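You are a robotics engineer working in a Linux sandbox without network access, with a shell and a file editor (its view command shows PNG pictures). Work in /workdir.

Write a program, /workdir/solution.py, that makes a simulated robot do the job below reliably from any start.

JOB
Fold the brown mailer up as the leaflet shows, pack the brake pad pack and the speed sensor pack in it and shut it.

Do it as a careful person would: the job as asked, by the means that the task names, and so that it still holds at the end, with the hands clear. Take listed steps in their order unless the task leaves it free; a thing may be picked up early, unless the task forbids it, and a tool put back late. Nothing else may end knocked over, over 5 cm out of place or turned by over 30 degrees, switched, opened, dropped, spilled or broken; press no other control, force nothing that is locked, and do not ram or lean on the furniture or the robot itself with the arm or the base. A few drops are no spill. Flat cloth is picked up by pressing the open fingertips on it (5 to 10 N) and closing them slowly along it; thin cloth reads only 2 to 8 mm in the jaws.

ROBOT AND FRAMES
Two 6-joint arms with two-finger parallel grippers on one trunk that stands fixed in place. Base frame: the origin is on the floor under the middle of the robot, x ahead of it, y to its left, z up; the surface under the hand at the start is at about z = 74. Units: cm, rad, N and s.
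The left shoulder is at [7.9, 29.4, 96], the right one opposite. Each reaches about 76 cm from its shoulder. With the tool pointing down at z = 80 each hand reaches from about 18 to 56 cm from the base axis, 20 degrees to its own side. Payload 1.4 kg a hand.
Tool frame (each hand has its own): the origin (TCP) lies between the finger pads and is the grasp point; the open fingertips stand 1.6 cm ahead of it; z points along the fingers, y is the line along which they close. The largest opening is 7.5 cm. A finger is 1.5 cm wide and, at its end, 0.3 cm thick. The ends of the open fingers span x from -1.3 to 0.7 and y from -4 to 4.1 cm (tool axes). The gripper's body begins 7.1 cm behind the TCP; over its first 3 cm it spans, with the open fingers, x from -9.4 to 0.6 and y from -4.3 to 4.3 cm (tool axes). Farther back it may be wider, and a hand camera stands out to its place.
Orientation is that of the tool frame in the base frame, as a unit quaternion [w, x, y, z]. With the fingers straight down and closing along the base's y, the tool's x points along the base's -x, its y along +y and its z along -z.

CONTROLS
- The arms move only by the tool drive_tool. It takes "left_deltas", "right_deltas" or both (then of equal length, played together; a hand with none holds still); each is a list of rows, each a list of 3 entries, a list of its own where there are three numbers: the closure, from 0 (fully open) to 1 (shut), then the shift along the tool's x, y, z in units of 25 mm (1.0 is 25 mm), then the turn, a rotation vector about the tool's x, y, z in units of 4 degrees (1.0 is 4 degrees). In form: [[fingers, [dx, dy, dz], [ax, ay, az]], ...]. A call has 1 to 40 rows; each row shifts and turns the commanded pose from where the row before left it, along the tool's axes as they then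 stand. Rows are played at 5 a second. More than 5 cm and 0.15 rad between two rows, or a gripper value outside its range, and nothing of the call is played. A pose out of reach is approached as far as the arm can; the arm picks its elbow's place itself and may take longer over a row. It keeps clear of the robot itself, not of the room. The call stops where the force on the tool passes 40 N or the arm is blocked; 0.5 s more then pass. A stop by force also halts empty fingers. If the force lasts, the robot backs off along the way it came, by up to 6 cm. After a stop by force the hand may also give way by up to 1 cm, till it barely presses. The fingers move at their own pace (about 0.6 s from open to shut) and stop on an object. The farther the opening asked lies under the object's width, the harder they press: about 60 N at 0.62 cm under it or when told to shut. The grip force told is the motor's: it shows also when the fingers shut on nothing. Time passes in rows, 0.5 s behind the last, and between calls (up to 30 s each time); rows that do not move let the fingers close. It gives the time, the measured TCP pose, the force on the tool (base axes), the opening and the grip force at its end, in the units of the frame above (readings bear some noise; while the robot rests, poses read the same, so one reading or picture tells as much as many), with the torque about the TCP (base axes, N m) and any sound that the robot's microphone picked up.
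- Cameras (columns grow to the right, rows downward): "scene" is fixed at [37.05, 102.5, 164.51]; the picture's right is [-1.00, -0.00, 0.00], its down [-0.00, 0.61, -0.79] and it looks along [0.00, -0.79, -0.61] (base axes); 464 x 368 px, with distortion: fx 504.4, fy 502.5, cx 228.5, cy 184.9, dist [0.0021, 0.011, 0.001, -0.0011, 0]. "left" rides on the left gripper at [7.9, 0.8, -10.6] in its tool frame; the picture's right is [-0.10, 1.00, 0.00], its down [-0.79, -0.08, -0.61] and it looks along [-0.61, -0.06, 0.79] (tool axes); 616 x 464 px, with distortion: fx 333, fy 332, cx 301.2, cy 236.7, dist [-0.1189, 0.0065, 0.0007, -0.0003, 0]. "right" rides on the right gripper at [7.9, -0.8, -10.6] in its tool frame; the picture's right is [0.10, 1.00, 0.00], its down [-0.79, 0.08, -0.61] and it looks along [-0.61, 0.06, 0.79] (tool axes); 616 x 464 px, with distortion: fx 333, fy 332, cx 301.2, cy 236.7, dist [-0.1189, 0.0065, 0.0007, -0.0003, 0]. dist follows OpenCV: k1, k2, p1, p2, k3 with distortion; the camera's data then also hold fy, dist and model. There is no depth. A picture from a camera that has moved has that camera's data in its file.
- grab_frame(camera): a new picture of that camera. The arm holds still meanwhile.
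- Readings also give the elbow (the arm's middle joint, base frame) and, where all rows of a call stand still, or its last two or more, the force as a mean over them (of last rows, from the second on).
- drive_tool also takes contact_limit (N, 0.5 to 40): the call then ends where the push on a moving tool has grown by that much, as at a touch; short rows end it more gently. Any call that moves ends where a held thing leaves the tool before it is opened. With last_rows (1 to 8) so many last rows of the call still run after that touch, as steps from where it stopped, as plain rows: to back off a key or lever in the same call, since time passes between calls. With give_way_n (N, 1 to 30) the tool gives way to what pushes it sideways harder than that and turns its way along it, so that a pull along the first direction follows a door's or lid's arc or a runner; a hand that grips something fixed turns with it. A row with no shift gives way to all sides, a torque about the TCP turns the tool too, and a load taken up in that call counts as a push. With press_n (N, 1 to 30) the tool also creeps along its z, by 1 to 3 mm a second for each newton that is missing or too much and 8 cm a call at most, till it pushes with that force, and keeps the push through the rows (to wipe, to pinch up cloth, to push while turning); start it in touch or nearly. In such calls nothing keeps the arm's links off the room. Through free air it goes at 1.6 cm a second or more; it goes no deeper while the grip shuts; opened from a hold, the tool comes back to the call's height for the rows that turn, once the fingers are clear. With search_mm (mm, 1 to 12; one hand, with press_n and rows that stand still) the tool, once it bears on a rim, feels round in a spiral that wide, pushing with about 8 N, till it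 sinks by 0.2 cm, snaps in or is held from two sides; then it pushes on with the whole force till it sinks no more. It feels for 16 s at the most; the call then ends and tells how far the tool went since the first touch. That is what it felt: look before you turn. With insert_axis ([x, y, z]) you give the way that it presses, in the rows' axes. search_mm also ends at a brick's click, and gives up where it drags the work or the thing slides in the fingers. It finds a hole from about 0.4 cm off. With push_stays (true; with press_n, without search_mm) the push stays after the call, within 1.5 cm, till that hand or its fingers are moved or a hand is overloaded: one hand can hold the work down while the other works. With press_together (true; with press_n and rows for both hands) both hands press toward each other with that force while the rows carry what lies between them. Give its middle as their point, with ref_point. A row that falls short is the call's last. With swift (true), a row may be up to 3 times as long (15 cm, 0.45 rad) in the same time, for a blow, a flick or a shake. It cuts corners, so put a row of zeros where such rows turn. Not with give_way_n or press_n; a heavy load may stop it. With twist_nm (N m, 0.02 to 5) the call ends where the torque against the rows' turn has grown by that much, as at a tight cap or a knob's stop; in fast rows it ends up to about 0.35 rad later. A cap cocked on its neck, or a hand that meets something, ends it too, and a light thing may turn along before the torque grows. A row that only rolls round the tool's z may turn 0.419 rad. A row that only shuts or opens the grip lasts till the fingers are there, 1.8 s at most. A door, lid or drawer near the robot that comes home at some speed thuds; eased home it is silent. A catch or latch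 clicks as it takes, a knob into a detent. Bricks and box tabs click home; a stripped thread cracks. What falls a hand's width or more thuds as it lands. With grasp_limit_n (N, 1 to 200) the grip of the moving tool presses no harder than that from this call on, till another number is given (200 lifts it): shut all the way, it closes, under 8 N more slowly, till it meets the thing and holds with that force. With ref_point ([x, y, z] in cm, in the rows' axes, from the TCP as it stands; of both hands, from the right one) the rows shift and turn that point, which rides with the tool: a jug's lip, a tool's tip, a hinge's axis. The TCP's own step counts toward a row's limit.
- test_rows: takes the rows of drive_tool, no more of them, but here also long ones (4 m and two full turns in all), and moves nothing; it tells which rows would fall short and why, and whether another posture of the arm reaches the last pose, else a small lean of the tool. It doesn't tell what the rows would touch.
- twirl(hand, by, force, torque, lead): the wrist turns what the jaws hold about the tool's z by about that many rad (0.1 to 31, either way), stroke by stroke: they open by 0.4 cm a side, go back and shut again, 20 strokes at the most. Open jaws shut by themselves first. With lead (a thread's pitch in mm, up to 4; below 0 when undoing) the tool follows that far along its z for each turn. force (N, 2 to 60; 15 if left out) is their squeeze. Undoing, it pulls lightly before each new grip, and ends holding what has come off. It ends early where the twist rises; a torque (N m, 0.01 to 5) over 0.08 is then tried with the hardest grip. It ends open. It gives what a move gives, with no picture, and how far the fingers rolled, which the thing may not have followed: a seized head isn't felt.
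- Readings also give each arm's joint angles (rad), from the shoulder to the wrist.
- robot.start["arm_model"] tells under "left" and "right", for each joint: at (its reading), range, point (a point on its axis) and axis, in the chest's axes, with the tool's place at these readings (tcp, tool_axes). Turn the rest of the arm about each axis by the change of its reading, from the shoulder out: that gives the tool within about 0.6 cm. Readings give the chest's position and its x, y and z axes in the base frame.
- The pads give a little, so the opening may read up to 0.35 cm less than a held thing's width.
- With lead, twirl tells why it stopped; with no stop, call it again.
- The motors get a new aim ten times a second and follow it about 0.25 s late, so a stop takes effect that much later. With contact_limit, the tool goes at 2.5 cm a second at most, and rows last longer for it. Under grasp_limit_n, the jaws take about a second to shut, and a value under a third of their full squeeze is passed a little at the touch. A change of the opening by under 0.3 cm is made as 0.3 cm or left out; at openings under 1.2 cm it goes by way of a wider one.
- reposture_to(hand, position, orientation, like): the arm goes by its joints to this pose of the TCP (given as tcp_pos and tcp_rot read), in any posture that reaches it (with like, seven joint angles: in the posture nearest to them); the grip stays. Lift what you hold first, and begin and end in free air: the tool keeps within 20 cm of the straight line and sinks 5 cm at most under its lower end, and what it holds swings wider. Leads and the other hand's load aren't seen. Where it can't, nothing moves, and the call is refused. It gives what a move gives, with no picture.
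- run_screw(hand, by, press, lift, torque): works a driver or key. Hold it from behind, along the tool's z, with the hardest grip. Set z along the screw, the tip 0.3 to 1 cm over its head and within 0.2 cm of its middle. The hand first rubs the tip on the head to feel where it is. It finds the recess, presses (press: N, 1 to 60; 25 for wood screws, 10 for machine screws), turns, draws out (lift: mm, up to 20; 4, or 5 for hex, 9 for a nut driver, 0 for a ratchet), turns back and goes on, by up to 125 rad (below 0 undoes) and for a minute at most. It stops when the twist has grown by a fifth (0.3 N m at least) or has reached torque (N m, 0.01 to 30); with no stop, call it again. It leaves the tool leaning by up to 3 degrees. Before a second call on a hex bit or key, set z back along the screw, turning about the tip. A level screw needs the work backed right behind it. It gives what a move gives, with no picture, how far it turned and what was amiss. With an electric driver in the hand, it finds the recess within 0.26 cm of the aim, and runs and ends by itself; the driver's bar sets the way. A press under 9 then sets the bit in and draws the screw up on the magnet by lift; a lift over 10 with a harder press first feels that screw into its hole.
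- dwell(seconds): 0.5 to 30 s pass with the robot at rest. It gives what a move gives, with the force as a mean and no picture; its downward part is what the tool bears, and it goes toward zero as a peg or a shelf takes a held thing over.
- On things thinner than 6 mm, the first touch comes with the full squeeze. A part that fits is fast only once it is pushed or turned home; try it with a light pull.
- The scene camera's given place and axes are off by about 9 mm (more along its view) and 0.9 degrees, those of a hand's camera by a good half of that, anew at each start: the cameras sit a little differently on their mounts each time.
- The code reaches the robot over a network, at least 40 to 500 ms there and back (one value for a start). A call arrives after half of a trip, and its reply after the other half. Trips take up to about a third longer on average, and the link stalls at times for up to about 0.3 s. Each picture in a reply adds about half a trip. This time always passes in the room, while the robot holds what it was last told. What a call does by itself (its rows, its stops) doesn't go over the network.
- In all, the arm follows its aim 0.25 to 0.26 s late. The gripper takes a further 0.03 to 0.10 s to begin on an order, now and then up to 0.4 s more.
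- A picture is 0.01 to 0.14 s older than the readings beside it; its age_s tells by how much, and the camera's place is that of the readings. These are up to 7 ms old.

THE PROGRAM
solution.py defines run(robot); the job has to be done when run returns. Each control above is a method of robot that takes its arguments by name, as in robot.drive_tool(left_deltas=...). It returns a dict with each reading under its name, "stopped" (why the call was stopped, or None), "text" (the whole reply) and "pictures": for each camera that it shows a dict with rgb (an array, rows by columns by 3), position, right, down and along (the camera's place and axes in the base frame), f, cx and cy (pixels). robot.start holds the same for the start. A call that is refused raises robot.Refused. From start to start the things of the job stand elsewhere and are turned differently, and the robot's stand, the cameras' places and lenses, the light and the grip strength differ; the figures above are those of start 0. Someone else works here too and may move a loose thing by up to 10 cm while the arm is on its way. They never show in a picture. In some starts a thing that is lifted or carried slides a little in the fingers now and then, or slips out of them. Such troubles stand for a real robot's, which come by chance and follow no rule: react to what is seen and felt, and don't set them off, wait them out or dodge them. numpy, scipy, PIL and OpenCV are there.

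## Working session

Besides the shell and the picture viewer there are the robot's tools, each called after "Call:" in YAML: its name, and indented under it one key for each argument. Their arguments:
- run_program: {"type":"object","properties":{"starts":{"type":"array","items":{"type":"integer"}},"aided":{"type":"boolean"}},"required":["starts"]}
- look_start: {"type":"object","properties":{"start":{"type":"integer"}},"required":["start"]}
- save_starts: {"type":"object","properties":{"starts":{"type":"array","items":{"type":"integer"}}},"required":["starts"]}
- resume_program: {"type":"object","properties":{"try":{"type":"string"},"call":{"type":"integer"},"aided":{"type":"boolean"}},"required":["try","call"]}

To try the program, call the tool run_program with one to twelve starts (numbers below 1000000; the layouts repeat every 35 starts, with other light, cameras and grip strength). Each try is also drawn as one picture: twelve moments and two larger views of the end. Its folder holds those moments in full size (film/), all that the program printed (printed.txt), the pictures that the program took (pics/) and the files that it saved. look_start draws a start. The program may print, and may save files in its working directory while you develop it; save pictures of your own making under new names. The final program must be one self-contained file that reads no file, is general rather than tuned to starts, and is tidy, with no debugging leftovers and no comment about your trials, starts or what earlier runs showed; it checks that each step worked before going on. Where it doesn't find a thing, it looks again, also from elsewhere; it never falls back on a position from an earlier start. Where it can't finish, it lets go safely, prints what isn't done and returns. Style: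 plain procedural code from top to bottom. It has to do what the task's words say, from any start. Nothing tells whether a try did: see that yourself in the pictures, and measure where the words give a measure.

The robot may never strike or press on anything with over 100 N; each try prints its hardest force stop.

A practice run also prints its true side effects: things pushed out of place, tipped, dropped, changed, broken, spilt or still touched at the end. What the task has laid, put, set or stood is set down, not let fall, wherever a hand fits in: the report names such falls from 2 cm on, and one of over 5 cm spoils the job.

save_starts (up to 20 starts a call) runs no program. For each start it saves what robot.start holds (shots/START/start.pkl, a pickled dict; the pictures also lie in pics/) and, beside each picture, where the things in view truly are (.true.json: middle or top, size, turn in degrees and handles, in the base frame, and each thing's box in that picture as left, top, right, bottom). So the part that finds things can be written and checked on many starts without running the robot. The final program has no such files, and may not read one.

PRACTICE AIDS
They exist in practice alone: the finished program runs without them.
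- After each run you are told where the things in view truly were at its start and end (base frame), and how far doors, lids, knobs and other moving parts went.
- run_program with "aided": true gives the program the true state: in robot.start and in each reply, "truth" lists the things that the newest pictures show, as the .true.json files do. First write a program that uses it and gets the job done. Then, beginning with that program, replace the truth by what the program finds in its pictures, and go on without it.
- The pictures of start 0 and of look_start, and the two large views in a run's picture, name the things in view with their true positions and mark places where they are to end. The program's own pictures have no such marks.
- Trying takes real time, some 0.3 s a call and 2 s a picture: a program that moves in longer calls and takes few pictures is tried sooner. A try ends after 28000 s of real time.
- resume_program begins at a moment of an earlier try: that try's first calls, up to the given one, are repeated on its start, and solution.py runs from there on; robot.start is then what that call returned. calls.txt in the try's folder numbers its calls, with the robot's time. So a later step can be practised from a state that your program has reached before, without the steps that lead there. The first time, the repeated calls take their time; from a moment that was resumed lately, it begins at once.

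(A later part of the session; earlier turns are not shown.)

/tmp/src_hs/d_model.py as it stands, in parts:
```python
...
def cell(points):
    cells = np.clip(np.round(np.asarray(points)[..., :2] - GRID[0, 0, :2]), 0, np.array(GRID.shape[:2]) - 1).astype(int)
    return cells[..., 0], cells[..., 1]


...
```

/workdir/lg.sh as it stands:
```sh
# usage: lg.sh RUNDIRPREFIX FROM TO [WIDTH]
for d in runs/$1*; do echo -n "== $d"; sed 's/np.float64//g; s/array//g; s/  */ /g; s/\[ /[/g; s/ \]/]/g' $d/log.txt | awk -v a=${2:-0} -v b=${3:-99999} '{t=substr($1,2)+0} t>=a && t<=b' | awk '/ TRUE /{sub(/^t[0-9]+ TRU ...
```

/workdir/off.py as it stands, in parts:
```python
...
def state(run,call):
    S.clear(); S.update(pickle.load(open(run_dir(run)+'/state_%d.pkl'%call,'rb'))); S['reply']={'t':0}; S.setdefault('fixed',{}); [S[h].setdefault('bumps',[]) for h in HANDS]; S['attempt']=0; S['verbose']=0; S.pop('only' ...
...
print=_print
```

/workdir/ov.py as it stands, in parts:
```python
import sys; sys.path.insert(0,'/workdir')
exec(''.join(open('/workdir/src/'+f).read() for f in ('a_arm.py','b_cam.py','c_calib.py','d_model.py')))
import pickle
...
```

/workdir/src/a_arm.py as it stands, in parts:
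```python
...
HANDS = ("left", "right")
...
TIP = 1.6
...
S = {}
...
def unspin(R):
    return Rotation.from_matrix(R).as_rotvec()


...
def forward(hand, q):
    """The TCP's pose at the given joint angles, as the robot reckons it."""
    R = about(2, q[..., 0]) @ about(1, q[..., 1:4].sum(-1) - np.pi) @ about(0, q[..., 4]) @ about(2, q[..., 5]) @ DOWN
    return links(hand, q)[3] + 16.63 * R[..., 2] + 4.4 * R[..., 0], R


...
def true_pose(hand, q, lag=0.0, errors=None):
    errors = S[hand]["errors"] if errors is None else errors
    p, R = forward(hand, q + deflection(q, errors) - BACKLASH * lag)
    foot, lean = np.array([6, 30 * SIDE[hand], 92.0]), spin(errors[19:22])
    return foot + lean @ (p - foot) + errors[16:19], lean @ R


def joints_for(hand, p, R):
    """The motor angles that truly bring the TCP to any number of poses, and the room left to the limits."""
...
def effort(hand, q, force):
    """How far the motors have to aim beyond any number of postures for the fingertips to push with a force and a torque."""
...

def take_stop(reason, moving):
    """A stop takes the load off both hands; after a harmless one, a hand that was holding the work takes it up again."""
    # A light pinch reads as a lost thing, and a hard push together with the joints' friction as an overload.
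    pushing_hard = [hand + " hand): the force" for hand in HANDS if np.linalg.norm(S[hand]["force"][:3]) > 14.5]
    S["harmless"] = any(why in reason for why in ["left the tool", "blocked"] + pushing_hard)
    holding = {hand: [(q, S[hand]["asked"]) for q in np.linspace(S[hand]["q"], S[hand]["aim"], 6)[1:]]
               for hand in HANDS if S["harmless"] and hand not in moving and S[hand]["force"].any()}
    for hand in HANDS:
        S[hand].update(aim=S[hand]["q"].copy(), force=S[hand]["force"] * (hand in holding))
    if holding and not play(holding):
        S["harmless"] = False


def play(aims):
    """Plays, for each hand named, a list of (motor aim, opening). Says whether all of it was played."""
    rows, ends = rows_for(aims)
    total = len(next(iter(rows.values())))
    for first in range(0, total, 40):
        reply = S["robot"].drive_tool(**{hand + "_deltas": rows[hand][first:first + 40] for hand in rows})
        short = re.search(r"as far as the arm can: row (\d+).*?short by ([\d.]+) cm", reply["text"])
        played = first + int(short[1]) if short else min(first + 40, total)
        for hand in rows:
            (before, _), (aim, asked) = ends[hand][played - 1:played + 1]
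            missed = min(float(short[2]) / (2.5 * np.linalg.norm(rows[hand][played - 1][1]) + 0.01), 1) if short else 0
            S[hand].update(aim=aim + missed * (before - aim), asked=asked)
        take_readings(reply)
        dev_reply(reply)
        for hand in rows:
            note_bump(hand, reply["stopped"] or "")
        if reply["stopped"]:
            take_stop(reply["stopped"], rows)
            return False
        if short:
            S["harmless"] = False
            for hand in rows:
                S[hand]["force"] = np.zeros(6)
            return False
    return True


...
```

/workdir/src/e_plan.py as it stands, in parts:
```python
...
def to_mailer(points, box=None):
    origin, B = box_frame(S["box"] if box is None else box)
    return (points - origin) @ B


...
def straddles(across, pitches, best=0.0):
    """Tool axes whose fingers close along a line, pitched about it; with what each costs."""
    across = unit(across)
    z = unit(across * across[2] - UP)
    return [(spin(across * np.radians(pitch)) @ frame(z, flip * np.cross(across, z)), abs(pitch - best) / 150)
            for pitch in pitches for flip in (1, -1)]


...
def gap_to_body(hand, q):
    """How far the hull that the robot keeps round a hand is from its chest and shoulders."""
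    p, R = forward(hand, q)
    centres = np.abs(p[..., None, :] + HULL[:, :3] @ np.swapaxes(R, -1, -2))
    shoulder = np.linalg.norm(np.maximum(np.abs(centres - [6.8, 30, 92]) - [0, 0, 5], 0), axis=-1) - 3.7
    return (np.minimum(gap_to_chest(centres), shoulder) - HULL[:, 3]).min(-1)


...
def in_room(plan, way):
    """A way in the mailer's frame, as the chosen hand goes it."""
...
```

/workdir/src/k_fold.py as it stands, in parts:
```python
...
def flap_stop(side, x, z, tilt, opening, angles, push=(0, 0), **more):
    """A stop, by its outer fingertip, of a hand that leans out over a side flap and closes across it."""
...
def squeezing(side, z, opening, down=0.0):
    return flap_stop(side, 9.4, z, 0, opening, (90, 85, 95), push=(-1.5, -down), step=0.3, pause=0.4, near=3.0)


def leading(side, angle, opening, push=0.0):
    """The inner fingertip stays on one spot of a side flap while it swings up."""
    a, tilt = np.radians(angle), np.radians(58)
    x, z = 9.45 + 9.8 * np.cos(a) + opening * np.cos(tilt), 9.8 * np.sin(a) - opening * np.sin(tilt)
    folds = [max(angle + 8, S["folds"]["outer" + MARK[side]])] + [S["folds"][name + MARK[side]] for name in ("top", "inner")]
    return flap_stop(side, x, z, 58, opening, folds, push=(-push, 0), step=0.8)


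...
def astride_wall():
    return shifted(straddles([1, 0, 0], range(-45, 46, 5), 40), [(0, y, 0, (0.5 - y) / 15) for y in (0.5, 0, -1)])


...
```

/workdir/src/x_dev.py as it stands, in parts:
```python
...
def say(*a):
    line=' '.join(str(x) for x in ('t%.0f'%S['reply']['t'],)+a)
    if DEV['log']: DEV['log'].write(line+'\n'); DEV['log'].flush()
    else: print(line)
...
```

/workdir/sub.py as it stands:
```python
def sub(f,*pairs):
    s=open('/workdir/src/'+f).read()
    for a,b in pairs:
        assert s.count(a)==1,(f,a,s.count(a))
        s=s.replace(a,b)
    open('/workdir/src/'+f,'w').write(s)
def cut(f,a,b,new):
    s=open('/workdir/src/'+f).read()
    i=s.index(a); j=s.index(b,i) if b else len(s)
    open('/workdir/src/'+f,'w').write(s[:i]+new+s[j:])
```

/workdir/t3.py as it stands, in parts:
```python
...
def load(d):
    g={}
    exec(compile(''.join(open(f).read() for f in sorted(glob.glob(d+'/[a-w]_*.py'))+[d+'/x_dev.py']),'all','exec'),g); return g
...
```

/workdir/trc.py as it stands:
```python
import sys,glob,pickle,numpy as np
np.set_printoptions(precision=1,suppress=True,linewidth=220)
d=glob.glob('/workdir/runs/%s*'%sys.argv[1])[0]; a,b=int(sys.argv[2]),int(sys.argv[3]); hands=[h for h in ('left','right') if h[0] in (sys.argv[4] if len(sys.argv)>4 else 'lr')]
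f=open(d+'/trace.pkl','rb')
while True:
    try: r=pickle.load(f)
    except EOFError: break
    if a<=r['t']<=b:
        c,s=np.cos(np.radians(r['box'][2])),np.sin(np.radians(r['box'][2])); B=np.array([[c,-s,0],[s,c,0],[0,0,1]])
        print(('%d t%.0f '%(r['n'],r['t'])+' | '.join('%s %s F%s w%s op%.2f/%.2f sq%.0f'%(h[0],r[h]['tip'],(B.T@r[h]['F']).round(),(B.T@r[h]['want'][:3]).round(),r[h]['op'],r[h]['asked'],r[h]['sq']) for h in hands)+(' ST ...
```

```bash
cd /workdir && head -30 off.py; cat > t8.py <<'E'
exec(open('off.py').read().split("if __name__")[0])
state('163_start118',531)
import pickle
np.set_printoptions(suppress=True,linewidth=200,precision=2)
f=open('runs/164_start118/trace.pkl','rb')
while 1:
    try: d=pickle.load(f)
    except EOFError: break
    r=d['right']; S['box']=d['box']
    if d['t']>1356:
        p,R=true_pose('right',r['aim']); print('%.0f'%d['t'],to_mailer(p+TIP*R[:,2]),r['tip'],r['aim'])
s=flap_stop(1,9.5,2.3,2,3.3,(90,95,55))
for R,c,sh in astride_wall():
    if abs(np.degrees(np.arccos(-R[2,2]))-45)<1 and R[1,2]>0 and sh[1]>0:
        g=in_room(dict(axes=R,shift=sh),[s])[0]; print(joints_for('right',g['tip']-TIP*g['R'][:,2],g['R']))
print(S['right']['outmost'],S['right']['bumps'],S['right']['errors'][:6])
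E
python3 t8.py 2>&1 | tail -12
```

```text
import glob
exec(compile(''.join(open(f).read() for f in sorted(glob.glob('/workdir/src/[a-w]_*.py'))+['/workdir/src/x_dev.py']),'all','exec'))
def play(aims,**o):
    for h,s in aims.items():
        a=S[h]; a['aim'],a['asked']=s[-1]; a['opening']=a['asked']; a['q']=S[h].get('last',a['aim']); a['lag']=np.zeros(6)
    S['reply']['t']+=.2*max(len(s) for s in aims.values())+.7
    return True
_af=against_friction
def against_friction(hand,route):
    S[hand]['last']=route[-1][0]; return _af(hand,route)
def settle(*a,**k): pass
def wait(s): pass
def mark(*a): pass
def look(hand): return {'hand':hand}
def developed(v): return v
def track(*a,**k): return True
def sight_pack(*a,**k): return {'miss':9}
def note_pack(name,views):
    S['packs'][name]=dict(S['true'][name]); return True
_cp=carry_pack
def carry_pack(name,plan,half,goal,height):
    for h in HANDS: S[h]['squeeze']=50
    _cp(name,plan,half,goal,height)
    S['true'][name].update(at=to_room([goal[0],goal[1],goal[3]]),yaw=goal[2]+S['box'][2]); say('carried',name[:5],S['true'][name]['at'])
_pp=draw_nearer
def draw_nearer(name):
    p=S['true'][name]; _pp(name); h='left' if p['at'][1]>0 else 'right'; t=np.array([36,22*SIDE[h],TABLE])-p['at']; p['at']=p['at']+t*min(1,11/np.linalg.norm(t)); say('pulled',name[:5],p['at'])
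_go=go
def go(plan,way):
    _go(plan,way)
1358 [6.71 0.34 3.05] [6.37 0.53 4.74] [ 1.    1.02  1.19  0.5  -0.74 -1.55]
1360 [8.18 0.14 1.43] [6.46 0.65 4.62] [ 1.01  1.03  1.22  0.51 -0.75 -1.55]
1361 [9.28 0.   0.28] [6.65 0.53 4.08] [ 1.01  1.04  1.25  0.52 -0.75 -1.55]
1362 [10.2  -0.06 -0.57] [6.77 0.59 3.91] [ 1.    1.04  1.25  0.54 -0.71 -1.55]
1363 [ 9.12 -0.12  0.49] [6.79 0.46 3.86] [ 1.    1.05  1.19  0.58 -0.7  -1.55]
1366 [7.   0.33 1.78] [4.47 0.55 5.79] [ 1.    1.35  0.52  1.07 -0.74 -1.57]
(array([ 1.12,  1.59,  0.26,  1.23, -0.75,  1.42]), np.float64(-0.0587718225748084))
(array([ 1.  ,  1.33,  0.54,  1.1 , -0.75, -1.56]), np.float64(0.049692703951170356))
-0.8 [array([0.84, 0.85]), array([0.84, 0.86]), array([0.84, 0.86])] [-0.01  0.02 -0.03  0.11 -0.02  0.03]
```

```bash
cd /workdir && cat > t8.py <<'E'
exec(open('off.py').read().split("if __name__")[0])
state('163_start118',531)
np.set_printoptions(suppress=True,linewidth=200,precision=2)
side=1
first = leading(side, S["folds"]['outer+'] - 17, 2.0)
lead = [dict(first, tip=first["tip"] + [6 * side, 0, 2]), first]+[leading(side, *at) for at in ((45, 4, 0.5), (60, 5.5, 1), (75, 6.6, 1.5), (88, 7.2, 2))]
roll = [flap_stop(side, x, z, tilt, w, angles, push=(-f, -d)) for x, z, tilt, w, angles, f, d in (
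            (11.3, 3.3, 58, 7, (90, 20, 12), 1, 0), (9.7, 3.0, 57, 6.5, (90, 35, 20), 1.5, 0.5), (9.6, 3.0, 45, 5.8, (90, 60, 20), 2, 1),
            (9.6, 3.0, 32, 5.1, (90, 85, 20), 2.5, 1), (9.55, 2.8, 16, 4.3, (90, 95, 35), 2.5, 1), (9.5, 2.3, 2, 3.3, (90, 95, 55), 2.5, 1))]+[squeezing(side, 1.5, 1.7, 12)]
way=lead+roll
def parts(home,pitch):
    out=None
    for R,c in straddles([1,0,0],[pitch]):
        rows=[]
        for s in way:
            g=in_room(dict(axes=R,shift=np.array([0,.5,0])),[dict(s,box=home)])[0]
            q,room=joints_for('right',g['tip']-TIP*g['R'][:,2],g['R']); aim=q+effort('right',q,g['force'])
            rows.append([room,q[0],q[2],min(gap_to_body('right',q),gap_to_body('right',aim)),q[3]])
        rows=np.array(rows)
        if out is None or rows[:,0].min()>out[:,0].min(): out=rows
    return out
for home in ([48.5,17,-120],[45,14,-120],[43,12,-120],[45,14,-110],[43,14,-100],[41,16,-90],[38,16,-90],[38,14,-100],[36,16,-80],[45,10,-130]):
    home=np.array(home,float)
    for pitch in (45,30):
        r=parts(home,pitch); print(home,pitch,'in',round(S['inside'][cell(home)]),'room %.2f@%d'%(r[:,0].min(),r[:,0].argmin()),'q0',r[[0,1,5,-1],1],'q2min %.2f'%r[:,2].min(),'body',r[[0,1,2,5],3].round(1),'q3',r[[0,1],4])
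E
python3 t8.py 2>&1 | tail -22
```

```text
[  48.5   17.  -120. ] 45 in 27 room 0.07@12 q0 [0.93 0.95 0.97 1.  ] q2min 0.60 body [1.9 4.9 5.5 8.3] q3 [-1.42 -1.28]
[  48.5   17.  -120. ] 30 in 27 room 0.05@12 q0 [1.06 1.06 1.06 1.06] q2min 0.55 body [2.8 5.7 6.3 9.1] q3 [-1.33 -1.19]
[  45.   14. -120.] 45 in 23 room 0.28@0 q0 [1.25 1.21 1.18 1.16] q2min 1.04 body [-0.8  2.1  2.7  5.6] q3 [-1.25 -1.14]
[  45.   14. -120.] 30 in 23 room 0.06@0 q0 [1.13 1.12 1.11 1.09] q2min 1.13 body [-0.7  2.2  2.8  5.7] q3 [-1.48 -1.32]
[  43.   12. -120.] 45 in 20 room 0.25@0 q0 [1.3  1.25 1.21 1.18] q2min 1.27 body [-2.8  0.2  0.8  3.6] q3 [-1.28 -1.19]
[  43.   12. -120.] 30 in 20 room -0.05@0 q0 [1.18 1.15 1.13 1.11] q2min 1.34 body [-2.7  0.2  0.8  3.7] q3 [-1.59 -1.41]
[  45.   14. -110.] 45 in 23 room -0.17@0 q0 [1.   1.05 1.09 1.12] q2min 1.39 body [2.9 4.9 5.3 7.1] q3 [-1.71 -1.49]
[  45.   14. -110.] 30 in 23 room 0.07@0 q0 [0.41 0.58 0.71 0.9 ] q2min 1.24 body [2.1 4.1 4.5 6.5] q3 [-1.47 -1.42]
[  43.   14. -100.] 45 in 22 room -0.14@0 q0 [0.39 0.59 0.76 0.99] q2min 1.60 body [3.9 4.8 4.9 5.6] q3 [-1.68 -1.62]
[  43.   14. -100.] 30 in 22 room 0.23@1 q0 [0.24 0.44 0.62 0.9 ] q2min 1.40 body [4.9 5.8 5.9 6.9] q3 [-1.24 -1.31]
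[ 41.  16. -90.] 45 in 21 room 0.04@1 q0 [0.32 0.53 0.71 1.  ] q2min 1.65 body [6.5 6.3 6.2 5.9] q3 [-1.47 -1.49]
[ 41.  16. -90.] 30 in 21 room 0.41@1 q0 [0.22 0.41 0.59 0.92] q2min 1.40 body [8.1 8.  7.9 7.7] q3 [-1.   -1.12]
[ 38.  16. -90.] 45 in 19 room -0.06@1 q0 [0.36 0.58 0.78 1.06] q2min 1.73 body [3.4 3.3 3.2 2.9] q3 [-1.59 -1.6 ]
[ 38.  16. -90.] 30 in 19 room 0.31@1 q0 [0.25 0.45 0.64 0.97] q2min 1.51 body [5.1 4.9 4.9 4.8] q3 [-1.1  -1.23]
[  38.   14. -100.] 45 in 18 room -0.42@0 q0 [0.5  0.72 0.88 1.08] q2min 1.72 body [-1.2 -0.3 -0.1  0.7] q3 [-1.95 -1.8 ]
[  38.   14. -100.] 30 in 18 room 0.04@1 q0 [0.3  0.53 0.72 0.99] q2min 1.58 body [-0.2  0.7  0.9  2. ] q3 [-1.45 -1.5 ]
[ 36.  16. -80.] 45 in 18 room 0.08@1 q0 [0.27 0.48 0.69 1.05] q2min 1.86 body [6.6 5.4 5.1 3.7] q3 [-1.35 -1.46]
[ 36.  16. -80.] 30 in 18 room 0.54@1 q0 [0.2  0.39 0.59 0.97] q2min 1.60 body [8.9 7.6 7.3 6.1] q3 [-0.8 -1. ]
[  45.   10. -130.] 45 in 20 room 0.34@11 q0 [1.39 1.29 1.22 1.14] q2min 1.00 body [-3.8  0.   0.8  4.5] q3 [-0.64 -0.75]
[  45.   10. -130.] 30 in 20 room 0.23@0 q0 [1.33 1.23 1.16 1.08] q2min 1.17 body [-4.1 -0.3  0.4  4.1] q3 [-1.14 -1.13]
```

```bash
cd /workdir && sh lg.sh 163_start63 215 330 170 | grep -v "STOP  \[\|  at right" | head -30; sed -n '/^def room_for_walls/,/^def carry_box/p' src/k_fold.py
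```

```text
== runs/163_start63
t234 obs128 r 0.77 [42.1 -5.3 25.7] err[0. -0. 1.1] back=17/17 base=17/17 
t253 miss l 4.05 [-291. -137. 55. -28. 286. 233.] [36. 4. 89. 85. -16. -13.]
t278 miss l 3.73 [-78. -145. 110. -223. 183. 295.] [23. 29. 100. 87. -69. 46.]
t284 miss r 3.45 [19. 2. -12. 35. -214. -123.] [-27. 21. 107. 72. 71. -56.]
t284 obs147 lr 0.11 LOST [42.1 -5.3 25.7] err[-12.6 -1.9 6.5] front=68/44 back=66/42 base=0/41 cpu2
t288 STOP ['as far as the arm can: row 1 (row 1: joint 4 at its end (1 is at the shoulder); short by 2.9 cm and 0.105 rad)']
t288 at right [40.2 -27. 102.3] [-11.2 -18.8 28.3] q [-0.5 0.4 1.9 1.3 1.2 -1.] F [-5. 9. -0.4] want [0. 0. 0.] 
t288 STOP ['as far as the arm can: row 1 (row 1: joint 4 at its end (1 is at the shoulder); short by 2.3 cm and 0.122 rad)']
t288 at right [40.2 -27. 102.3] [-11.2 -18.8 28.3] q [-0.5 0.4 1.9 1.3 1.2 -1.] F [-5. 8.3 -1.] want [0. 0. 0.] 
t289 STOP [' as far as the arm can: row 1 (row 1: joint 4 at its end (1 is at the shoulder); short by 1.9 cm and 0.07 rad)']
t289 at right [40.2 -27. 102.3] [-11.2 -18.8 28.3] q [-0.5 0.4 1.9 1.3 1.2 -1.] F [-6. 7.5 -1.1] want [0. 0. 0.] 
t290 STOP ['as far as the arm can: row 1 (row 1: joint 4 at its end (1 is at the shoulder); short by 0.9 cm and 0.087 rad)']
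t290 at right [40.2 -27. 102.3] [-11.2 -18.8 28.3] q [-0.5 0.4 1.9 1.3 1.2 -1.] F [-5. 7.9 0.1] want [0. 0. 0.] 
t291 STOP [' as far as the arm can: row 1 (row 1: joint 4 at its end (1 is at the shoulder); short by 1.9 cm and 0.07 rad)']
t291 at right [40.2 -27. 102.3] [-11.2 -18.8 28.3] q [-0.5 0.4 1.9 1.3 1.2 -1.] F [-5.1 7.2 -0.1] want [0. 0. 0.] 
t292 STOP ['as far as the arm can: row 1 (row 1: joint 4 at its end (1 is at the shoulder); short by 1.1 cm and 0.087 rad)']
t292 at right [40.3 -27.1 102.3] [-11.1 -18.8 28.3] q [-0.5 0.4 1.9 1.3 1.2 -1.] F [-5.2 7.5 0.1] want [0. 0. 0.] 
t299 miss r 4.94 [25. -9. 8. 201. 48. -69.] [58. -8. 150. -19. -27. 43.]
t305 miss r 3.18 [16. 54. 15. 43. -5. 9.] [50. 30. 71. 69. -24. -83.]
t312 obs160 rrr 0.84 [54.8 -3.7 18.6] err[0.1 -0.3 -0.6] front=43/44 back=43/42 base=42/41 cpu12 M160
t312 plan right 1.00 [-3. 0. 0.] tilt90 az50 | [-3. 8.4 0.] tilt40 az-120
t326 STOP ['as far as the arm can: row 1 (row 1: joint 4 at its end (1 is at the shoulder); short by 0.4 cm and 0.035 rad)']
t326 at right [39.1 -26.8 99.1] [-22.2 -17. 25.1] q [-0.5 0.4 1.8 1.3 1.1 -1.1] F [-4.8 6.1 -0.3] want [0. 0. 0.] 
t327 STOP ['as far as the arm can: row 1 (row 1: joint 4 at its end (1 is at the shoulder); short by 1.2 cm and 0.105 rad)']
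t327 at right [39.1 -26.9 99.1] [-22.2 -17. 25.1] q [-0.5 0.4 1.8 1.3 1.1 -1.1] F [-4.2 6. 0.] want [0. 0. 0.] 
t327 ! raise the front and back walls: the left arm was stopped on its way
t327 obs164 lr 0.88 [54.7 -3.8 18.9] err[-0. -0.4 -0.3] front=43/44 back=41/42 base=41/41  M164
t327 plan right 1.00 [-3. 0. 0.] tilt90 az50 | [-3. 9.2 0.] tilt40 az-120
t329 STOP ['as far as the arm can: row 1 (row 1: joint 4 at its end (1 is at the shoulder); short by 0.4 cm and 0.052 rad)']
```

```bash
cd /workdir && sed -n '1,/^def carry_box/p' src/k_fold.py; sh lg.sh 163_start63 170 234 150 | head; sh lg.sh 163_start63 329 420 150 | grep -v "STOP \[\| at right" | head -20; python3 trc.py 163_start63 234 285 l | cut -c1-90
```

```text
# ---------------------------------------------------------------- the front and the back wall

LIMIT = 118.0
FRONT_GRIP = [0, -7.8, MID]


def front_lift_way():
    """One pad presses against the front wall's edge and takes it up, about the back crease."""
    inward, gape = np.array([0, 1.0, 0]), 3.2
    edge, across = np.array([0, -11.37, 0]), inward * np.cos(0.2) + UP * np.sin(0.2)
    pad, more = edge + gape / 2 * across, dict(opening=gape, grip=ALL, under=("back", "base"), folds=FLAT)
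    way = [stop(pad - 0.9 * inward + 3 * UP, **more), stop(pad - 0.6 * inward + 0.7 * UP, exact=0.12, **more),
           stop(pad - 0.6 * inward, step=0.3, **more), stop(pad - 0.6 * inward, force=-6 * UP, pause=0.2, **more),
           stop(pad, force=6 * inward - 4 * UP, step=0.2, pause=0.5, **more), stop(pad, force=12 * inward - 3 * UP, pause=0.5, **more)]
    for angle, push, lift in ((4, 12, 0.5), (8, 12, 1), (13, 12, 1.6), (20, 12, 2), (30, 12, 2), (41, 12, 2), (52, 12, 2),
                              (40, 6, 1), (28, 0, 0)):
        more["folds"], force = dict(FLAT, base=angle, back=angle, front=4.3 * lift), turn("x", -angle) @ [0, push, lift]
        way.append(stop(on_panel("front", edge, more["folds"]) + pad - edge, force=force, step=0.4 + angle / 80, **more))
        if push == 12:
            way[-1].update(pause=0.2, near=2.0)
    way.append(stop(way[-1]["tip"] - 2 * inward + UP, **more))
    return way, straddles(across, range(-30, 31, 10))


def on_front(base, back, front, down=0.0, ahead=0.0, inward=0.0):
    """The stop of a hand that grips the front wall; it pushes down, round the back crease, and toward that crease."""
    return riding("front", FRONT_GRIP, {"base": base, "back": back, "front": front}, force=turn("x", -base) @ [0, inward, ahead] - down * UP,
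                  grip=ALL, under=("back", "base"), step=1.2)


def walls_way(raised):
    """The raised front wall is gripped, swung over the back crease and back, and then folded over its own."""
    R, folds = turn("x", -max(35, raised)), {"base": raised, "back": raised, "front": 0.0}
    middle = on_panel("front", [0, -9.6, MID], dict(FLAT, **folds))
    more = dict(opening=5.0, under=("back", "base"), folds=folds)
    reach = [stop(middle - 4 * R[:, 1], R, **more), stop(middle + 1.8 * R[:, 1], R, exact=0.15, grip=ALL, **more)]
    reach.append(dict(reach[-1], opening=0.0, rows=4, exact=0, pause=0.2))
    held = [on_front(a, a, f, 0, 1.5 + a / 40, 3 + a / 8) for a, f in ((20, 15), (40, 5), (60, 0), (76, 0)) if a > raised - 8]
    held = [dict(s, step=0.8) for s in held + [on_front(88, 88, 0, 15, 4.5)]]
    swing = [on_front(a, a, f, 15, push) for a, f, push in ((97, 5, 2), (108, 8, -1), (LIMIT, 8, -4))]
    swing += [on_front(100, 100, 0, 8), on_front(82, 82, 0, 4), on_front(66, 66, 0, 2), on_front(45, 66, 5), on_front(22, 66, 20),
              on_front(0, 66, 45, 4)] + [on_front(0, 66, a, 6) for a in (70, 95, LIMIT)]
    swing[2]["pause"] = swing[-1]["pause"] = 1.5
    return reach + held, swing + [on_front(0, 66, 92, 4), on_front(0, 66, 68)]


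def plan_walls():
    """The plans for the swing, with the hand that holds the back wall down, and for the first lift; or None."""
    (lift, straddling), (held, swing) = front_lift_way(), walls_way(max(S["folds"]["base"], 18))
    plan = best_plan(held + swing, shifted(grips([0, 1], range(-40, 41, 10)), [(x, 0, 0, abs(x) / 30) for x in (-3, 0, 3)]),
                     holding_way(held), holds([(x, y, 0, abs(abs(x) - 3) / 30) for x in (-5, -3, 3, 5) for y in (8.4, 9.2)]))
    first = plan and best_plan(lift, shifted(straddling, [(plan["other"]["shift"][0], 0, 0, 0)]), holding_way(lift),
                               [(plan["other"]["axes"], 0, plan["other"]["shift"])], hands=[plan["hand"]])
    return first and (plan, first)


def raise_walls():
    plans = plan_walls()
    if not plans:
        return carry_box(S["first"]) if S["folds"]["base"] > 25 else drag_blank(S["first"])
    plan, first = plans
    dev_plan(plan)
    hand, lift = plan["hand"], front_lift_way()[0]
    press(plan["other"], 20)
    for _ in range(4):
        if S["folds"]["base"] <= 9:
            approach(first, lift[0])
            if not move(hand, in_room(first, lift[1:])):
                let_go(hand, 3.3)
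            S["folds"].update(base=18, back=18)
        travel(hand, in_room(plan, walls_way(S["folds"]["base"])[0])[0])
        if not observe({("base", "back"): range(0, 61, 3)}, 0.5):
            raise Hitch("the mailer is not where it was")
        if S["folds"]["base"] > 9:
            break
    else:
        raise Hitch("the front wall's edge does not come up")
    held, swing = walls_way(S["folds"]["base"])
    go(plan, held)
    S["folds"].update(held[-1]["folds"])
    let_go(OTHER[hand])
    withdraw([OTHER[hand]], fully=True)
    S["folds"].update(swing[-1]["folds"])
    go(plan, swing)
    let_go(hand, 4)


def over_front(front, height, **more):
    return riding("front", [0, FRONT_GRIP[1] - height, MID], {"front": front}, grip=("front",), sway=0.0, **more)


def gripping_front(height=0.0):
    front = S["folds"]["front"]
    return [over_front(front, height + 6, opening=4), over_front(front, height, opening=4, exact=0.15), over_front(front, height, rows=4, pause=0.2)]


def carry_box(goal):
== runs/163_start63
t193 obs103 lllllrrrrr 0.93 [42. -5.5 24.4] err[-0.2 -0.2 -0.3] 
t193 DONE lay_out  M103
t193 plan right 1.00 [0. 0. 0.] tilt90 az60 | [3. 8.4 0.] tilt28 az-120
t199 obs106 lr 0.94 [42.1 -5.5 24.5] err[-0.1 -0.3 -0.2] 
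t208 obs110 r 0.76 [42.1 -5.4 24.4] err[-0.1 -0.1 -0.3] 
t234 obs128 r 0.77 [42.1 -5.3 25.7] err[0. -0. 1.1] back=17/17 base=17/17 
== runs/163_start63
t330 ! raise the front and back walls: the left arm was stopped on its way
t339 miss l 2.61 [-19. 94. -66. 87. 101. -36.] [22. 15. 110. 69. -65. 65.]
t339 obs177 lr 0.92 [54.8 -3.6 19.3] err[0.1 -0.2 0.] front=44/44 back=41/42 base=41/41  M177
t339 plan right 0.94 [-3. 0. 0.] tilt90 az50 | [3. 9.2 0.] tilt40 az-90
t346 miss l 2.22 [-5. 26. 11. 20. 6. -18.] [-15. 58. 66. 29. -32. 12.]
t346 obs180 lr 0.93 [54.7 -3.6 19.] err[-0. -0.3 -0.3] 
t356 obs184 r 0.66 [54.5 -3.7 20.8] err[-0.2 -0.4 1.5] back=41/42 base=42/42 
t405 obs205 lr 0.96 [51.3 14.9 -19.7] err[-0. -0.2 -0.3] back=47/46 front=55/56 base=0/0 cpu3 M205
t410 plan left 0.67 [0. 0. 0.] tilt90 az70 
t418 obs209 lr 0.92 [51.4 15. -19.9] err[0.1 -0.1 -0.6] 
127 t234 l [3.1 8.4 0.3] F[-0 2 25] w[0 0 -20] op0.00/0.00 sq45
129 t236 l [3.2 8.2 0.3] F[-0 2 25] w[0 0 -20] op0.00/0.00 sq45
130 t237 l [3.2 8.2 0.3] F[-0 3 26] w[0 0 -20] op0.00/0.00 sq45
131 t238 l [3.2 8.2 0.3] F[1 2 26] w[0 0 -20] op0.00/0.00 sq44
132 t240 l [3.2 8.2 0.3] F[-0 2 26] w[0 0 -20] op0.00/0.00 sq45
133 t245 l [3.2 8.3 0.5] F[-0 2 23] w[0 0 -20] op0.00/0.00 sq46
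134 t247 l [3.7 6.4 6.1] F[-2 2 -6] w[0 0 0] op0.00/0.00 sq0
135 t248 l [5.2 8 15] F[-1 -0 -3] w[0 0 0] op0.00/0.00 sq0
136 t253 l [8.6 48.1 27.9] F[5 1 4] w[0 0 0] op7.50/7.50 sq0
137 t256 l [8.6 48.1 27.9] F[4 -0 3] w[0 0 0] op7.50/7.50 sq0
138 t265 l [8.5 48.1 27.9] F[5 -0 4] w[0 0 0] op7.50/7.50 sq0
139 t266 l [8.5 48.1 27.9] F[5 1 3] w[0 0 0] op7.50/7.50 sq0
140 t269 l [8.5 48.1 27.9] F[5 1 4] w[0 0 0] op7.50/7.50 sq0
141 t270 l [8.5 48.1 27.8] F[4 1 3] w[0 0 0] op7.50/7.50 sq0
142 t271 l [8.5 48.2 27.8] F[4 1 2] w[0 0 0] op7.50/7.50 sq0
143 t273 l [8.5 48.2 27.8] F[6 -0 3] w[0 0 0] op7.50/7.50 sq0
144 t278 l [10.7 28.6 27.6] F[1 0 3] w[0 0 0] op7.50/7.50 sq0
145 t284 l [10.7 28.6 27.6] F[1 1 2] w[0 0 0] op7.50/7.50 sq0
```

```bash
cd /workdir && python3 - <<'E'
import pickle,numpy as np
np.set_printoptions(suppress=True,linewidth=200,precision=2)
f=open('runs/163_start63/trace.pkl','rb')
while 1:
    try: d=pickle.load(f)
    except EOFError: break
    if 132<=d['n']<=146: print(d['n'],'%.1f'%d['t'],d['stopped'],*[(d[h]['q'],((d[h]['aim']-d[h]['q'])*1e3).round().astype(int)) for h in ('left','right')],d['right']['tip'].round(1),d['right']['sq'])
E
sed -n 132,138p runs/163_start63/calls.txt
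```

```text
132 239.5 None (array([-0.39,  0.92,  1.55,  0.54, -0.45,  0.83]), array([ -8, 130,  59, -22, 228, -41])) (array([ 0.07,  0.83,  1.83,  0.09,  1.04, -0.07]), array([  1,  16, -18,  22, -11,  38])) [ 0.  -7.   4.2] 59.3
133 244.8 None (array([-0.39,  0.92,  1.55,  0.54, -0.45,  0.83]), array([-10, 133,  59, -27, 233, -41])) (array([ 0.75,  0.39,  1.75,  0.48, -0.11, -0.25]), array([ 31, 105,  36, 118,  70, -26])) [-0.3  5.2 13.6] 58.8
134 247.2 None (array([-0.35,  0.85,  1.53,  0.57, -0.65,  0.86]), array([-38,  73,  34, -18, 192, -25])) (array([ 0.75,  0.4 ,  1.74,  0.46, -0.13, -0.25]), array([ 32,  99,  41, 132,  87, -24])) [ 0.3  4.9 13.6] 58.7
135 248.4 None (array([-0.28,  0.68,  1.48,  0.76, -0.72,  0.79]), array([-78,  60,  61,  -6, 279, -15])) (array([ 0.75,  0.4 ,  1.74,  0.46, -0.13, -0.25]), array([ 32,  99,  41, 132,  87, -24])) [ 0.3  4.9 13.6] 59.2
136 252.6 None (array([ 0.62,  0.07,  1.54,  1.48, -0.28, -0.23]), array([-279, -166,   68,   -3,  305,  206])) (array([ 0.75,  0.4 ,  1.74,  0.46, -0.13, -0.25]), array([ 32,  99,  41, 132,  87, -24])) [ 0.3  4.9 13.6] 58.7
137 256.1 None (array([ 0.62,  0.07,  1.54,  1.48, -0.28, -0.23]), array([-221, -106,   30,   12,  245,  146])) (array([ 1.06,  0.89,  1.04,  0.98, -0.8 , -0.39]), array([ 48,  97,  92,  87, 110, -57])) [ 3.2 10.5 13.8] 58.9
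138 264.8 None (array([ 0.62,  0.06,  1.55,  1.48, -0.28, -0.23]), array([-221, -104,   27,   12,  245,  149])) (array([ 0.69,  0.63,  1.84,  0.01, -0.54,  0.06]), array([ 45,  96,  89, 124,  15, -21])) [ 5.5 -4.9  6.8] 59.0
139 266.2 None (array([ 0.62,  0.06,  1.55,  1.48, -0.28, -0.23]), array([-221, -104,   27,   12,  245,  149])) (array([ 0.69,  0.63,  1.84,  0.01, -0.54,  0.06]), array([ 45,  96,  91, 122,  17, -23])) [ 5.5 -4.9  6.9] 59.3
140 268.9 None (array([ 0.62,  0.06,  1.55,  1.48, -0.28, -0.23]), array([-221, -104,   27,   12,  245,  149])) (array([ 0.27,  0.55,  1.91, -0.1 ,  0.41, -0.07]), array([ 9, 98, 61, 94, 24, 43])) [ 6.6 -8.4  9. ] 59.5
141 269.9 None (array([ 0.62,  0.06,  1.55,  1.48, -0.28, -0.23]), array([-221, -104,   25,   12,  245,  149])) (array([ 0.26,  0.51,  1.89, -0.21,  0.44, -0.13]), array([ 10,  46,  34, 102, -30,  40])) [ 9.5 -9.  13.4] 58.9
142 271.3 None (array([ 0.62,  0.06,  1.55,  1.48, -0.28, -0.23]), array([-223, -104,   25,   12,  245,  149])) (array([ 0.26,  0.51,  1.89, -0.23,  0.44, -0.14]), array([ 11,  49,  37, 124, -30,  49])) [10.  -9.1 14. ] 0.1
143 273.0 None (array([ 0.62,  0.06,  1.55,  1.48, -0.28, -0.23]), array([-223, -104,   25,   12,  243,  149])) (array([ 0.17,  0.24,  2.04, -0.2 ,  0.5 , -0.09]), array([ 15,  57,  12, 245, -19,  97])) [  6.  -11.6  21. ] 0.1
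144 278.4 None (array([ 0.41,  0.5 ,  1.74,  1.51, -1.21,  0.81]), array([ -84, -119,  123, -247,  156,  314])) (array([ 0.17,  0.24,  2.04, -0.19,  0.5 , -0.09]), array([ 17,  59,  10, 236, -23,  94])) [  5.8 -11.6  20.9] 0.1
145 284.2 None (array([ 0.41,  0.5 ,  1.74,  1.51, -1.21,  0.81]), array([ -27,  -59,   61, -187,   97,  251])) (array([-0.47,  0.36,  1.86,  1.26,  1.24, -0.98]), array([   7,   25,  -32,   57, -188, -142])) [-11.2 -18.8  28.3] 0.1
132 239.5 s drive_tool
133 244.8 s drive_tool
134 247.2 s drive_tool
135 248.4 s drive_tool
136 252.6 s drive_tool
137 256.1 s drive_tool
138 264.8 s drive_tool
```

```bash
cd /workdir && cat > t8.py <<'E'
exec(open('off.py').read().split("if __name__")[0])
import pickle,glob,re
np.set_printoptions(suppress=True,linewidth=200,precision=1)
def tr(p):
    f=open(p,'rb')
    while 1:
        try: yield pickle.load(f)
        except EOFError: return
def lead(h,r):
    (p,R),(p2,R2)=forward(h,r['q']),forward(h,r['aim']); return np.array([np.linalg.norm(p-p2),np.degrees(np.linalg.norm(unspin(R.T@R2)))])
for d in tr('runs/163_start63/trace.pkl'):
    if 131<=d['n']<=135: print(d['n'],[(lead(h,d[h]),d[h]['F'],d[h]['M'],d[h]['want'][:3]) for h in HANDS])
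n=0
for p in sorted(glob.glob('runs/1[3-6]*/log.txt')):
    n+=1
    for l in open(p):
        m=re.match(r't(\d+) miss (.) ([\d.]+) \[([^\]]*)\]',l)
        if m and np.abs([float(x) for x in m[4].split()]).max()>110: print(p[5:-8],l[:70].strip()); break
print(n)
E
python3 t8.py
```

```text
131 [(array([10. , 15.9]), array([-0.4,  2.1, 26. ]), array([-0.1, -0.1,  0.1]), array([  0.,   0., -20.])), (array([0.9, 2.5]), array([-9.7,  1.4,  4.1]), array([ 0.1, -0.2,  0.1]), array([0., 0., 0.]))]
132 [(array([10. , 15.9]), array([-1.1,  1.3, 25.6]), array([-0.1, -0.1,  0.1]), array([  0.,   0., -20.])), (array([0.6, 1.5]), array([-6. ,  2.1,  2.4]), array([ 0.1, -0. , -0.6]), array([0., 0., 0.]))]
133 [(array([10.1, 16.1]), array([-1. ,  1.4, 23. ]), array([-0. , -0.3,  0.1]), array([  0.,   0., -20.])), (array([ 8.1, 15.4]), array([-2.6, -8.1,  7.4]), array([ 0.1, -0.3,  0. ]), array([ -2. ,   4.1, -14.8]))]
134 [(array([ 6.4, 12. ]), array([-3.2,  1.2, -5.5]), array([ 0.1, -0.2, -0.1]), array([0., 0., 0.])), (array([ 8.5, 16.5]), array([0.3, 0.1, 2.3]), array([ 0.1,  0. , -0.1]), array([ -2. ,   4.1, -14.8]))]
135 [(array([ 7.6, 17.2]), array([-1. , -0.8, -3.3]), array([-0.2, -0. ,  0. ]), array([0., 0., 0.])), (array([ 8.5, 16.5]), array([0.8, 0.2, 1. ]), array([-0. ,  0.1, -0. ]), array([ -2. ,   4.1, -14.8]))]
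135_start13 t31 miss r 4.62 [  18.   54. -116.  244.    2.    3.] [59. 77. 22. 73.
149_start13 t305 miss r 2.84 [ 12. -41. 144. -34.   9.  -3.] [ 49.  69.  34.  56.
151_start68 t326 miss r 2.49 [ -34.  103. -159.   81.   15.    7.] [ 63. -10. 101.
153_start38 t1198 miss r 1.87 [   0. -103.  171.  -37.  -17.   -2.] [43. 55. 23. 8
163_start63 t253 miss l 4.05 [-291. -137.   55.  -28.  286.  233.] [ 36.   4.  89.
90
```

```bash
cd /workdir && cat > t8.py <<'E'
exec(open('off.py').read().split("if __name__")[0])
import pickle,glob,re
np.set_printoptions(suppress=True,linewidth=200,precision=0)
def tr(p):
    f=open(p,'rb')
    while 1:
        try: yield pickle.load(f)
        except EOFError: return
def felt(h,r):
    R=forward(h,r['q'])[1]
    return -effort(h,r['q'],np.r_[r['F'],r['M']-np.cross(TIP*R[:,2],r['F'])/100])
for d in tr('runs/163_start63/trace.pkl'):
    if 132<=d['n']<=136: print(d['n'],[(felt(h,d[h])*1e3,(d[h]['aim']-d[h]['q'])*1e3) for h in HANDS])
for p in ['runs/163_start60','runs/163_start62','runs/163_start131','runs/159_start51','runs/159_start57']:
    A=np.array([np.r_[felt(h,d[h]),d[h]['aim']-d[h]['q'],d['t'],d[h]['q'][2]*1e-3] for d in tr(p+'/trace.pkl') for h in HANDS if not d['stopped']])*1e3
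    e=A[:,6:12]-A[:,:6]
    print(p,'slope',[round(float(A[:,j]@A[:,6+j]/(A[:,j]@A[:,j])),2) for j in range(6)],'mean',e.mean(0),'sd',e.std(0),'99%',np.percentile(abs(e),99,0),'max',abs(e).max(0))
E
python3 t8.py
```

```text
132 [(array([ -3., 128.,  58., -23., 249., -37.]), array([ -8., 130.,  59., -22., 228., -41.])), (array([-16.,  -1., -19., -85., -75.,  47.]), array([  1.,  16., -18.,  22., -11.,  38.]))]
133 [(array([ -4., 117.,  54.,  -5., 209., -27.]), array([-10., 133.,  59., -27., 233., -41.])), (array([ 23.,  37.,   5., -79.,  88., -33.]), array([ 31., 105.,  36., 118.,  70., -26.]))]
134 [(array([  6., -33., -27., -49., -79.,  42.]), array([-38.,  73.,  34., -18., 192., -25.])), (array([ 1., 13., 11., 28.,  1.,  8.]), array([ 32.,  99.,  41., 132.,  87., -24.]))]
135 [(array([  7., -17., -12.,  -9., -13.,   9.]), array([-78.,  60.,  61.,  -6., 279., -15.])), (array([ 3.,  5.,  6., 19.,  8.,  3.]), array([ 32.,  99.,  41., 132.,  87., -24.]))]
136 [(array([ -2.,   9.,  24., 110.,  29.,  -7.]), array([-279., -166.,   68.,   -3.,  305.,  206.])), (array([ 2.,  7.,  7., 21.,  9.,  2.]), array([ 32.,  99.,  41., 132.,  87., -24.]))]
runs/163_start60 slope [0.41, 1.08, 0.79, 0.21, 0.74, 0.48] mean [ 1.  2. -2.  2.  1. -1.] sd [ 11.  19.  10. 101.  34.  21.] 99% [ 34.  49.  29. 303. 105.  54.] max [ 39.  71.  48. 470. 135.  80.]
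runs/163_start62 slope [0.47, 1.04, 0.75, 0.14, 0.73, 0.46] mean [-1.  2. -2. 10. -6.  1.] sd [ 11.  21.  13. 112.  36.  21.] 99% [ 33.  55.  40. 316. 128.  61.] max [ 45.  81. 103. 462. 156.  96.]
runs/163_start131 slope [0.47, 0.97, 0.79, 0.18, 0.55, 0.36] mean [-0.  2. -1. 19.  1. -3.] sd [  9.  21.  12. 109.  31.  19.] 99% [ 31.  56.  32. 335. 100.  60.] max [ 44.  69.  73. 439. 175.  84.]
runs/159_start51 slope [0.51, 1.02, 0.76, 0.23, 0.69, 0.45] mean [-1.  1. -1.  6.  2. -0.] sd [ 11.  20.  12. 108.  36.  21.] 99% [ 33.  55.  32. 317. 112.  61.] max [ 39.  83.  67. 454. 140.  88.]
runs/159_start57 slope [0.34, 0.99, 0.78, 0.09, 0.71, 0.45] mean [ 0.  2.  1.  9. -5.  2.] sd [ 12.  22.  14. 124.  39.  22.] 99% [ 36.  57.  41. 348. 150.  67.] max [ 49.  71.  93. 440. 188.  95.]
```

```bash
cd /workdir && cat > t8.py <<'E'
exec(open('off.py').read().split("if __name__")[0])
import pickle,glob,re
np.set_printoptions(suppress=True,linewidth=200,precision=1)
def tr(p):
    f=open(p,'rb')
    while 1:
        try: yield pickle.load(f)
        except EOFError: return
n=0
for p in sorted(glob.glob('runs/1[4-6]*/trace.pkl')):
    out=[]
    for d in tr(p):
        if d['stopped']: continue
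        for h in HANDS:
            r=d[h]
            if np.abs(r['aim']-r['q']).max()<.05: continue
            L=np.linalg.norm(forward(h,r['q'])[0]-forward(h,r['aim'])[0]); F=np.linalg.norm(r['F']); n+=L>5
            if L>5 and F<0.6*L: out.append('t%.0f%s L%.1f F%.1f w%.0f'%(d['t'],h[0],L,F,np.linalg.norm(r['want'][:3])))
    if out: print(p[5:-10],len(out),out[:4])
print(n)
E
python3 t8.py | cut -c1-170 | tail -20
```

```text
153_start42 1 ['t572l L5.4 F1.3 w2']
158_start44 3 ['t826l L6.9 F3.9 w12', 't833l L6.7 F3.9 w12', 't837l L6.7 F3.8 w12']
163_start63 5 ['t247r L8.5 F2.3 w16', 't248l L7.6 F3.5 w0', 't248r L8.5 F1.3 w16', 't253r L8.5 F1.6 w16']
8476
```

```bash
cd /workdir && python3 - <<'E'
exec(open('/workdir/sub.py').read())
sub('a_arm.py',('''def take_stop(reason, moving):''','''def gone_slack(hand):
    """Whether a hand that ought to be pushing hard feels nothing: then the robot has dropped the aims without a word."""
    lead = np.linalg.norm(forward(hand, S[hand]["aim"])[0] - forward(hand, S[hand]["q"])[0])
    return lead > 6 and np.linalg.norm(S["reply"][hand + "_wrist_force"]) < 0.4 * lead


def take_stop(reason, moving):'''),
('''        if reply["stopped"]:
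            take_stop(reply["stopped"], rows)''','''        if reply["stopped"] or any(map(gone_slack, HANDS)):
            dev_slack(reply)
            take_stop(reply["stopped"] or "blocked", rows)'''))
open('/workdir/src/x_dev.py','a').write('''def dev_slack(reply):
    if not reply['stopped']: say('STOP SLACK',reply['text'][:600].replace('\\n',' | '))
''')
E
for r in 159_start49 163_start63; do t=$(grep "lock a side wall: the right" runs/$r/log.txt | head -1 | cut -d' ' -f1 | tr -d t); echo $r $t; python3 trc.py $r $((t-16)) $((t+1)) r | cut -c1-120 | tail -11; sh lg.sh $r $((t-75)) $((t+30)) 170 | grep -v STOP; done
```

```text
159_start49 801
353 t786 r [7.4 0.6 2.3] F[-5 5 -5] w[-2 0 -1] op3.18/3.30 sq1
354 t786 r [7.5 0.6 2.4] F[-6 5 -5] w[-2 0 -1] op3.19/3.30 sq1
355 t788 r [7.7 0.4 2.4] F[6 -4 -0] w[-2 0 0] op2.38/2.50 sq3
356 t791 r [7.8 0.6 2.7] F[-6 5 -8] w[-2 0 2] op1.96/1.90 sq9
357 t793 r [8.1 0.8 3.6] F[-0 -0 -0] w[-2 0 3] op1.40/1.40 sq2 STOP row 6 (right hand): the held thing left the tool;
358 t795 r [8.3 0.8 3.6] F[-1 0 0] w[0 0 0] op1.40/1.40 sq2
359 t797 r [8.1 0.8 3.7] F[2 -1 3] w[-2 0 3] op1.40/1.40 sq2
360 t800 r [8.3 0.8 3.5] F[0 -1 -1] w[-2 0 0] op1.30/1.00 sq0 STOP row 6 (right hand): the held thing left the tool;
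361 t801 r [8.5 0.8 3.4] F[-1 1 1] w[0 0 0] op0.96/1.00 sq18 STOP row 2 (right hand): the held thing left the tool;
362 t802 r [8.6 0.9 3.5] F[-1 -0 0] w[0 0 0] op1.12/1.00 sq12
== runs/159_start49
t726 plan right 0.89 [0. 0.5 0.] tilt40 az90 | [0. 0. 0.] tilt90 az-40
t731 obs316 lr 0.92 [41. -1. -92.] err[0.2 0.1 -0.2] 
t748 obs325 r 0.86 [41.1 -0.7 -91.4] err[0.7 -0. -0.2] top+=1/5 
t801 ! lock a side wall: the right hand was held up
t824 obs372 lr 0.96 [40.5 0. -91.9] err[0.3 0. -0.] inner+=101/108 fe+=95/90 be+=81/90  M372
t824 plan right 0.86 [0. 0.5 0.] tilt40 az90 | [0. 0. 0.] tilt90 az-40
163_start63 833
417 t818 r [8.7 1.7 1.9] F[-1 1 1] w[0 0 0] op1.00/1.00 sq5
418 t820 r [8.6 1.4 1.4] F[1 2 11] w[-2 -0 -8] op1.04/1.00 sq8
419 t822 r [8.6 1.6 1.4] F[-0 -1 2] w[-2 -0 0] op1.00/1.00 sq6 STOP row 3 (right hand): the held thing left the tool;
420 t823 r [8.8 1.6 1.4] F[0 1 -0] w[0 0 0] op1.00/1.00 sq6
421 t825 r [8.6 1.3 1.5] F[-3 7 -5] w[-2 -0 0] op0.96/1.00 sq4
422 t827 r [8.2 0.7 1.3] F[2 1 1] w[-2 -0 0] op1.46/1.40 sq1
423 t829 r [8.3 0.7 3.1] F[1 -1 -7] w[-2 -0 0] op1.46/1.40 sq0
424 t830 r [8.5 0.8 3.1] F[-6 6 -0] w[-2 -0 0] op0.92/0.50 sq37
425 t833 r [8.9 0 0.6] F[1 -1 3] w[-2 -0 -4] op1.88/0.92 sq0 STOP row 10 (right hand): the force on the tool passed
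426 t834 r [9.1 0.1 0.6] F[1 -1 3] w[0 0 0] op1.88/0.92 sq0
== runs/163_start63
t760 obs378 lr 0.91 [38.6 0.4 -90.1] err[-0.2 -0.2 -0.6] top-=2/6 
t774 obs387 r 0.82 [39.1 0.3 -88.8] err[0.2 0. -0.5] top-=2/6 top+=1/6 
t833 at right [39.3 -8.6 74.6] [8.9 0. 0.6] q [0.7 0.5 2.2 -0.1 -0.4 -0.5] F [-1. -0.6 3.2] want [-0. 1.5 -4.] eadings are from after the stop); the commanded pose is now
t833 HEARD click, click
t833 ! lock a side wall: the right hand was held up
t856 obs435 lr 0.95 [38.6 0.6 -89.3] err[-0.2 -0.1 -0.4] top-=2/6 top+=72/82 inner+=103/97 fe+=95/90  M435
t856 plan left 0.51 [0. 0.5 0.] tilt40 az90 | [0. 0. 0.] tilt30 az90
```

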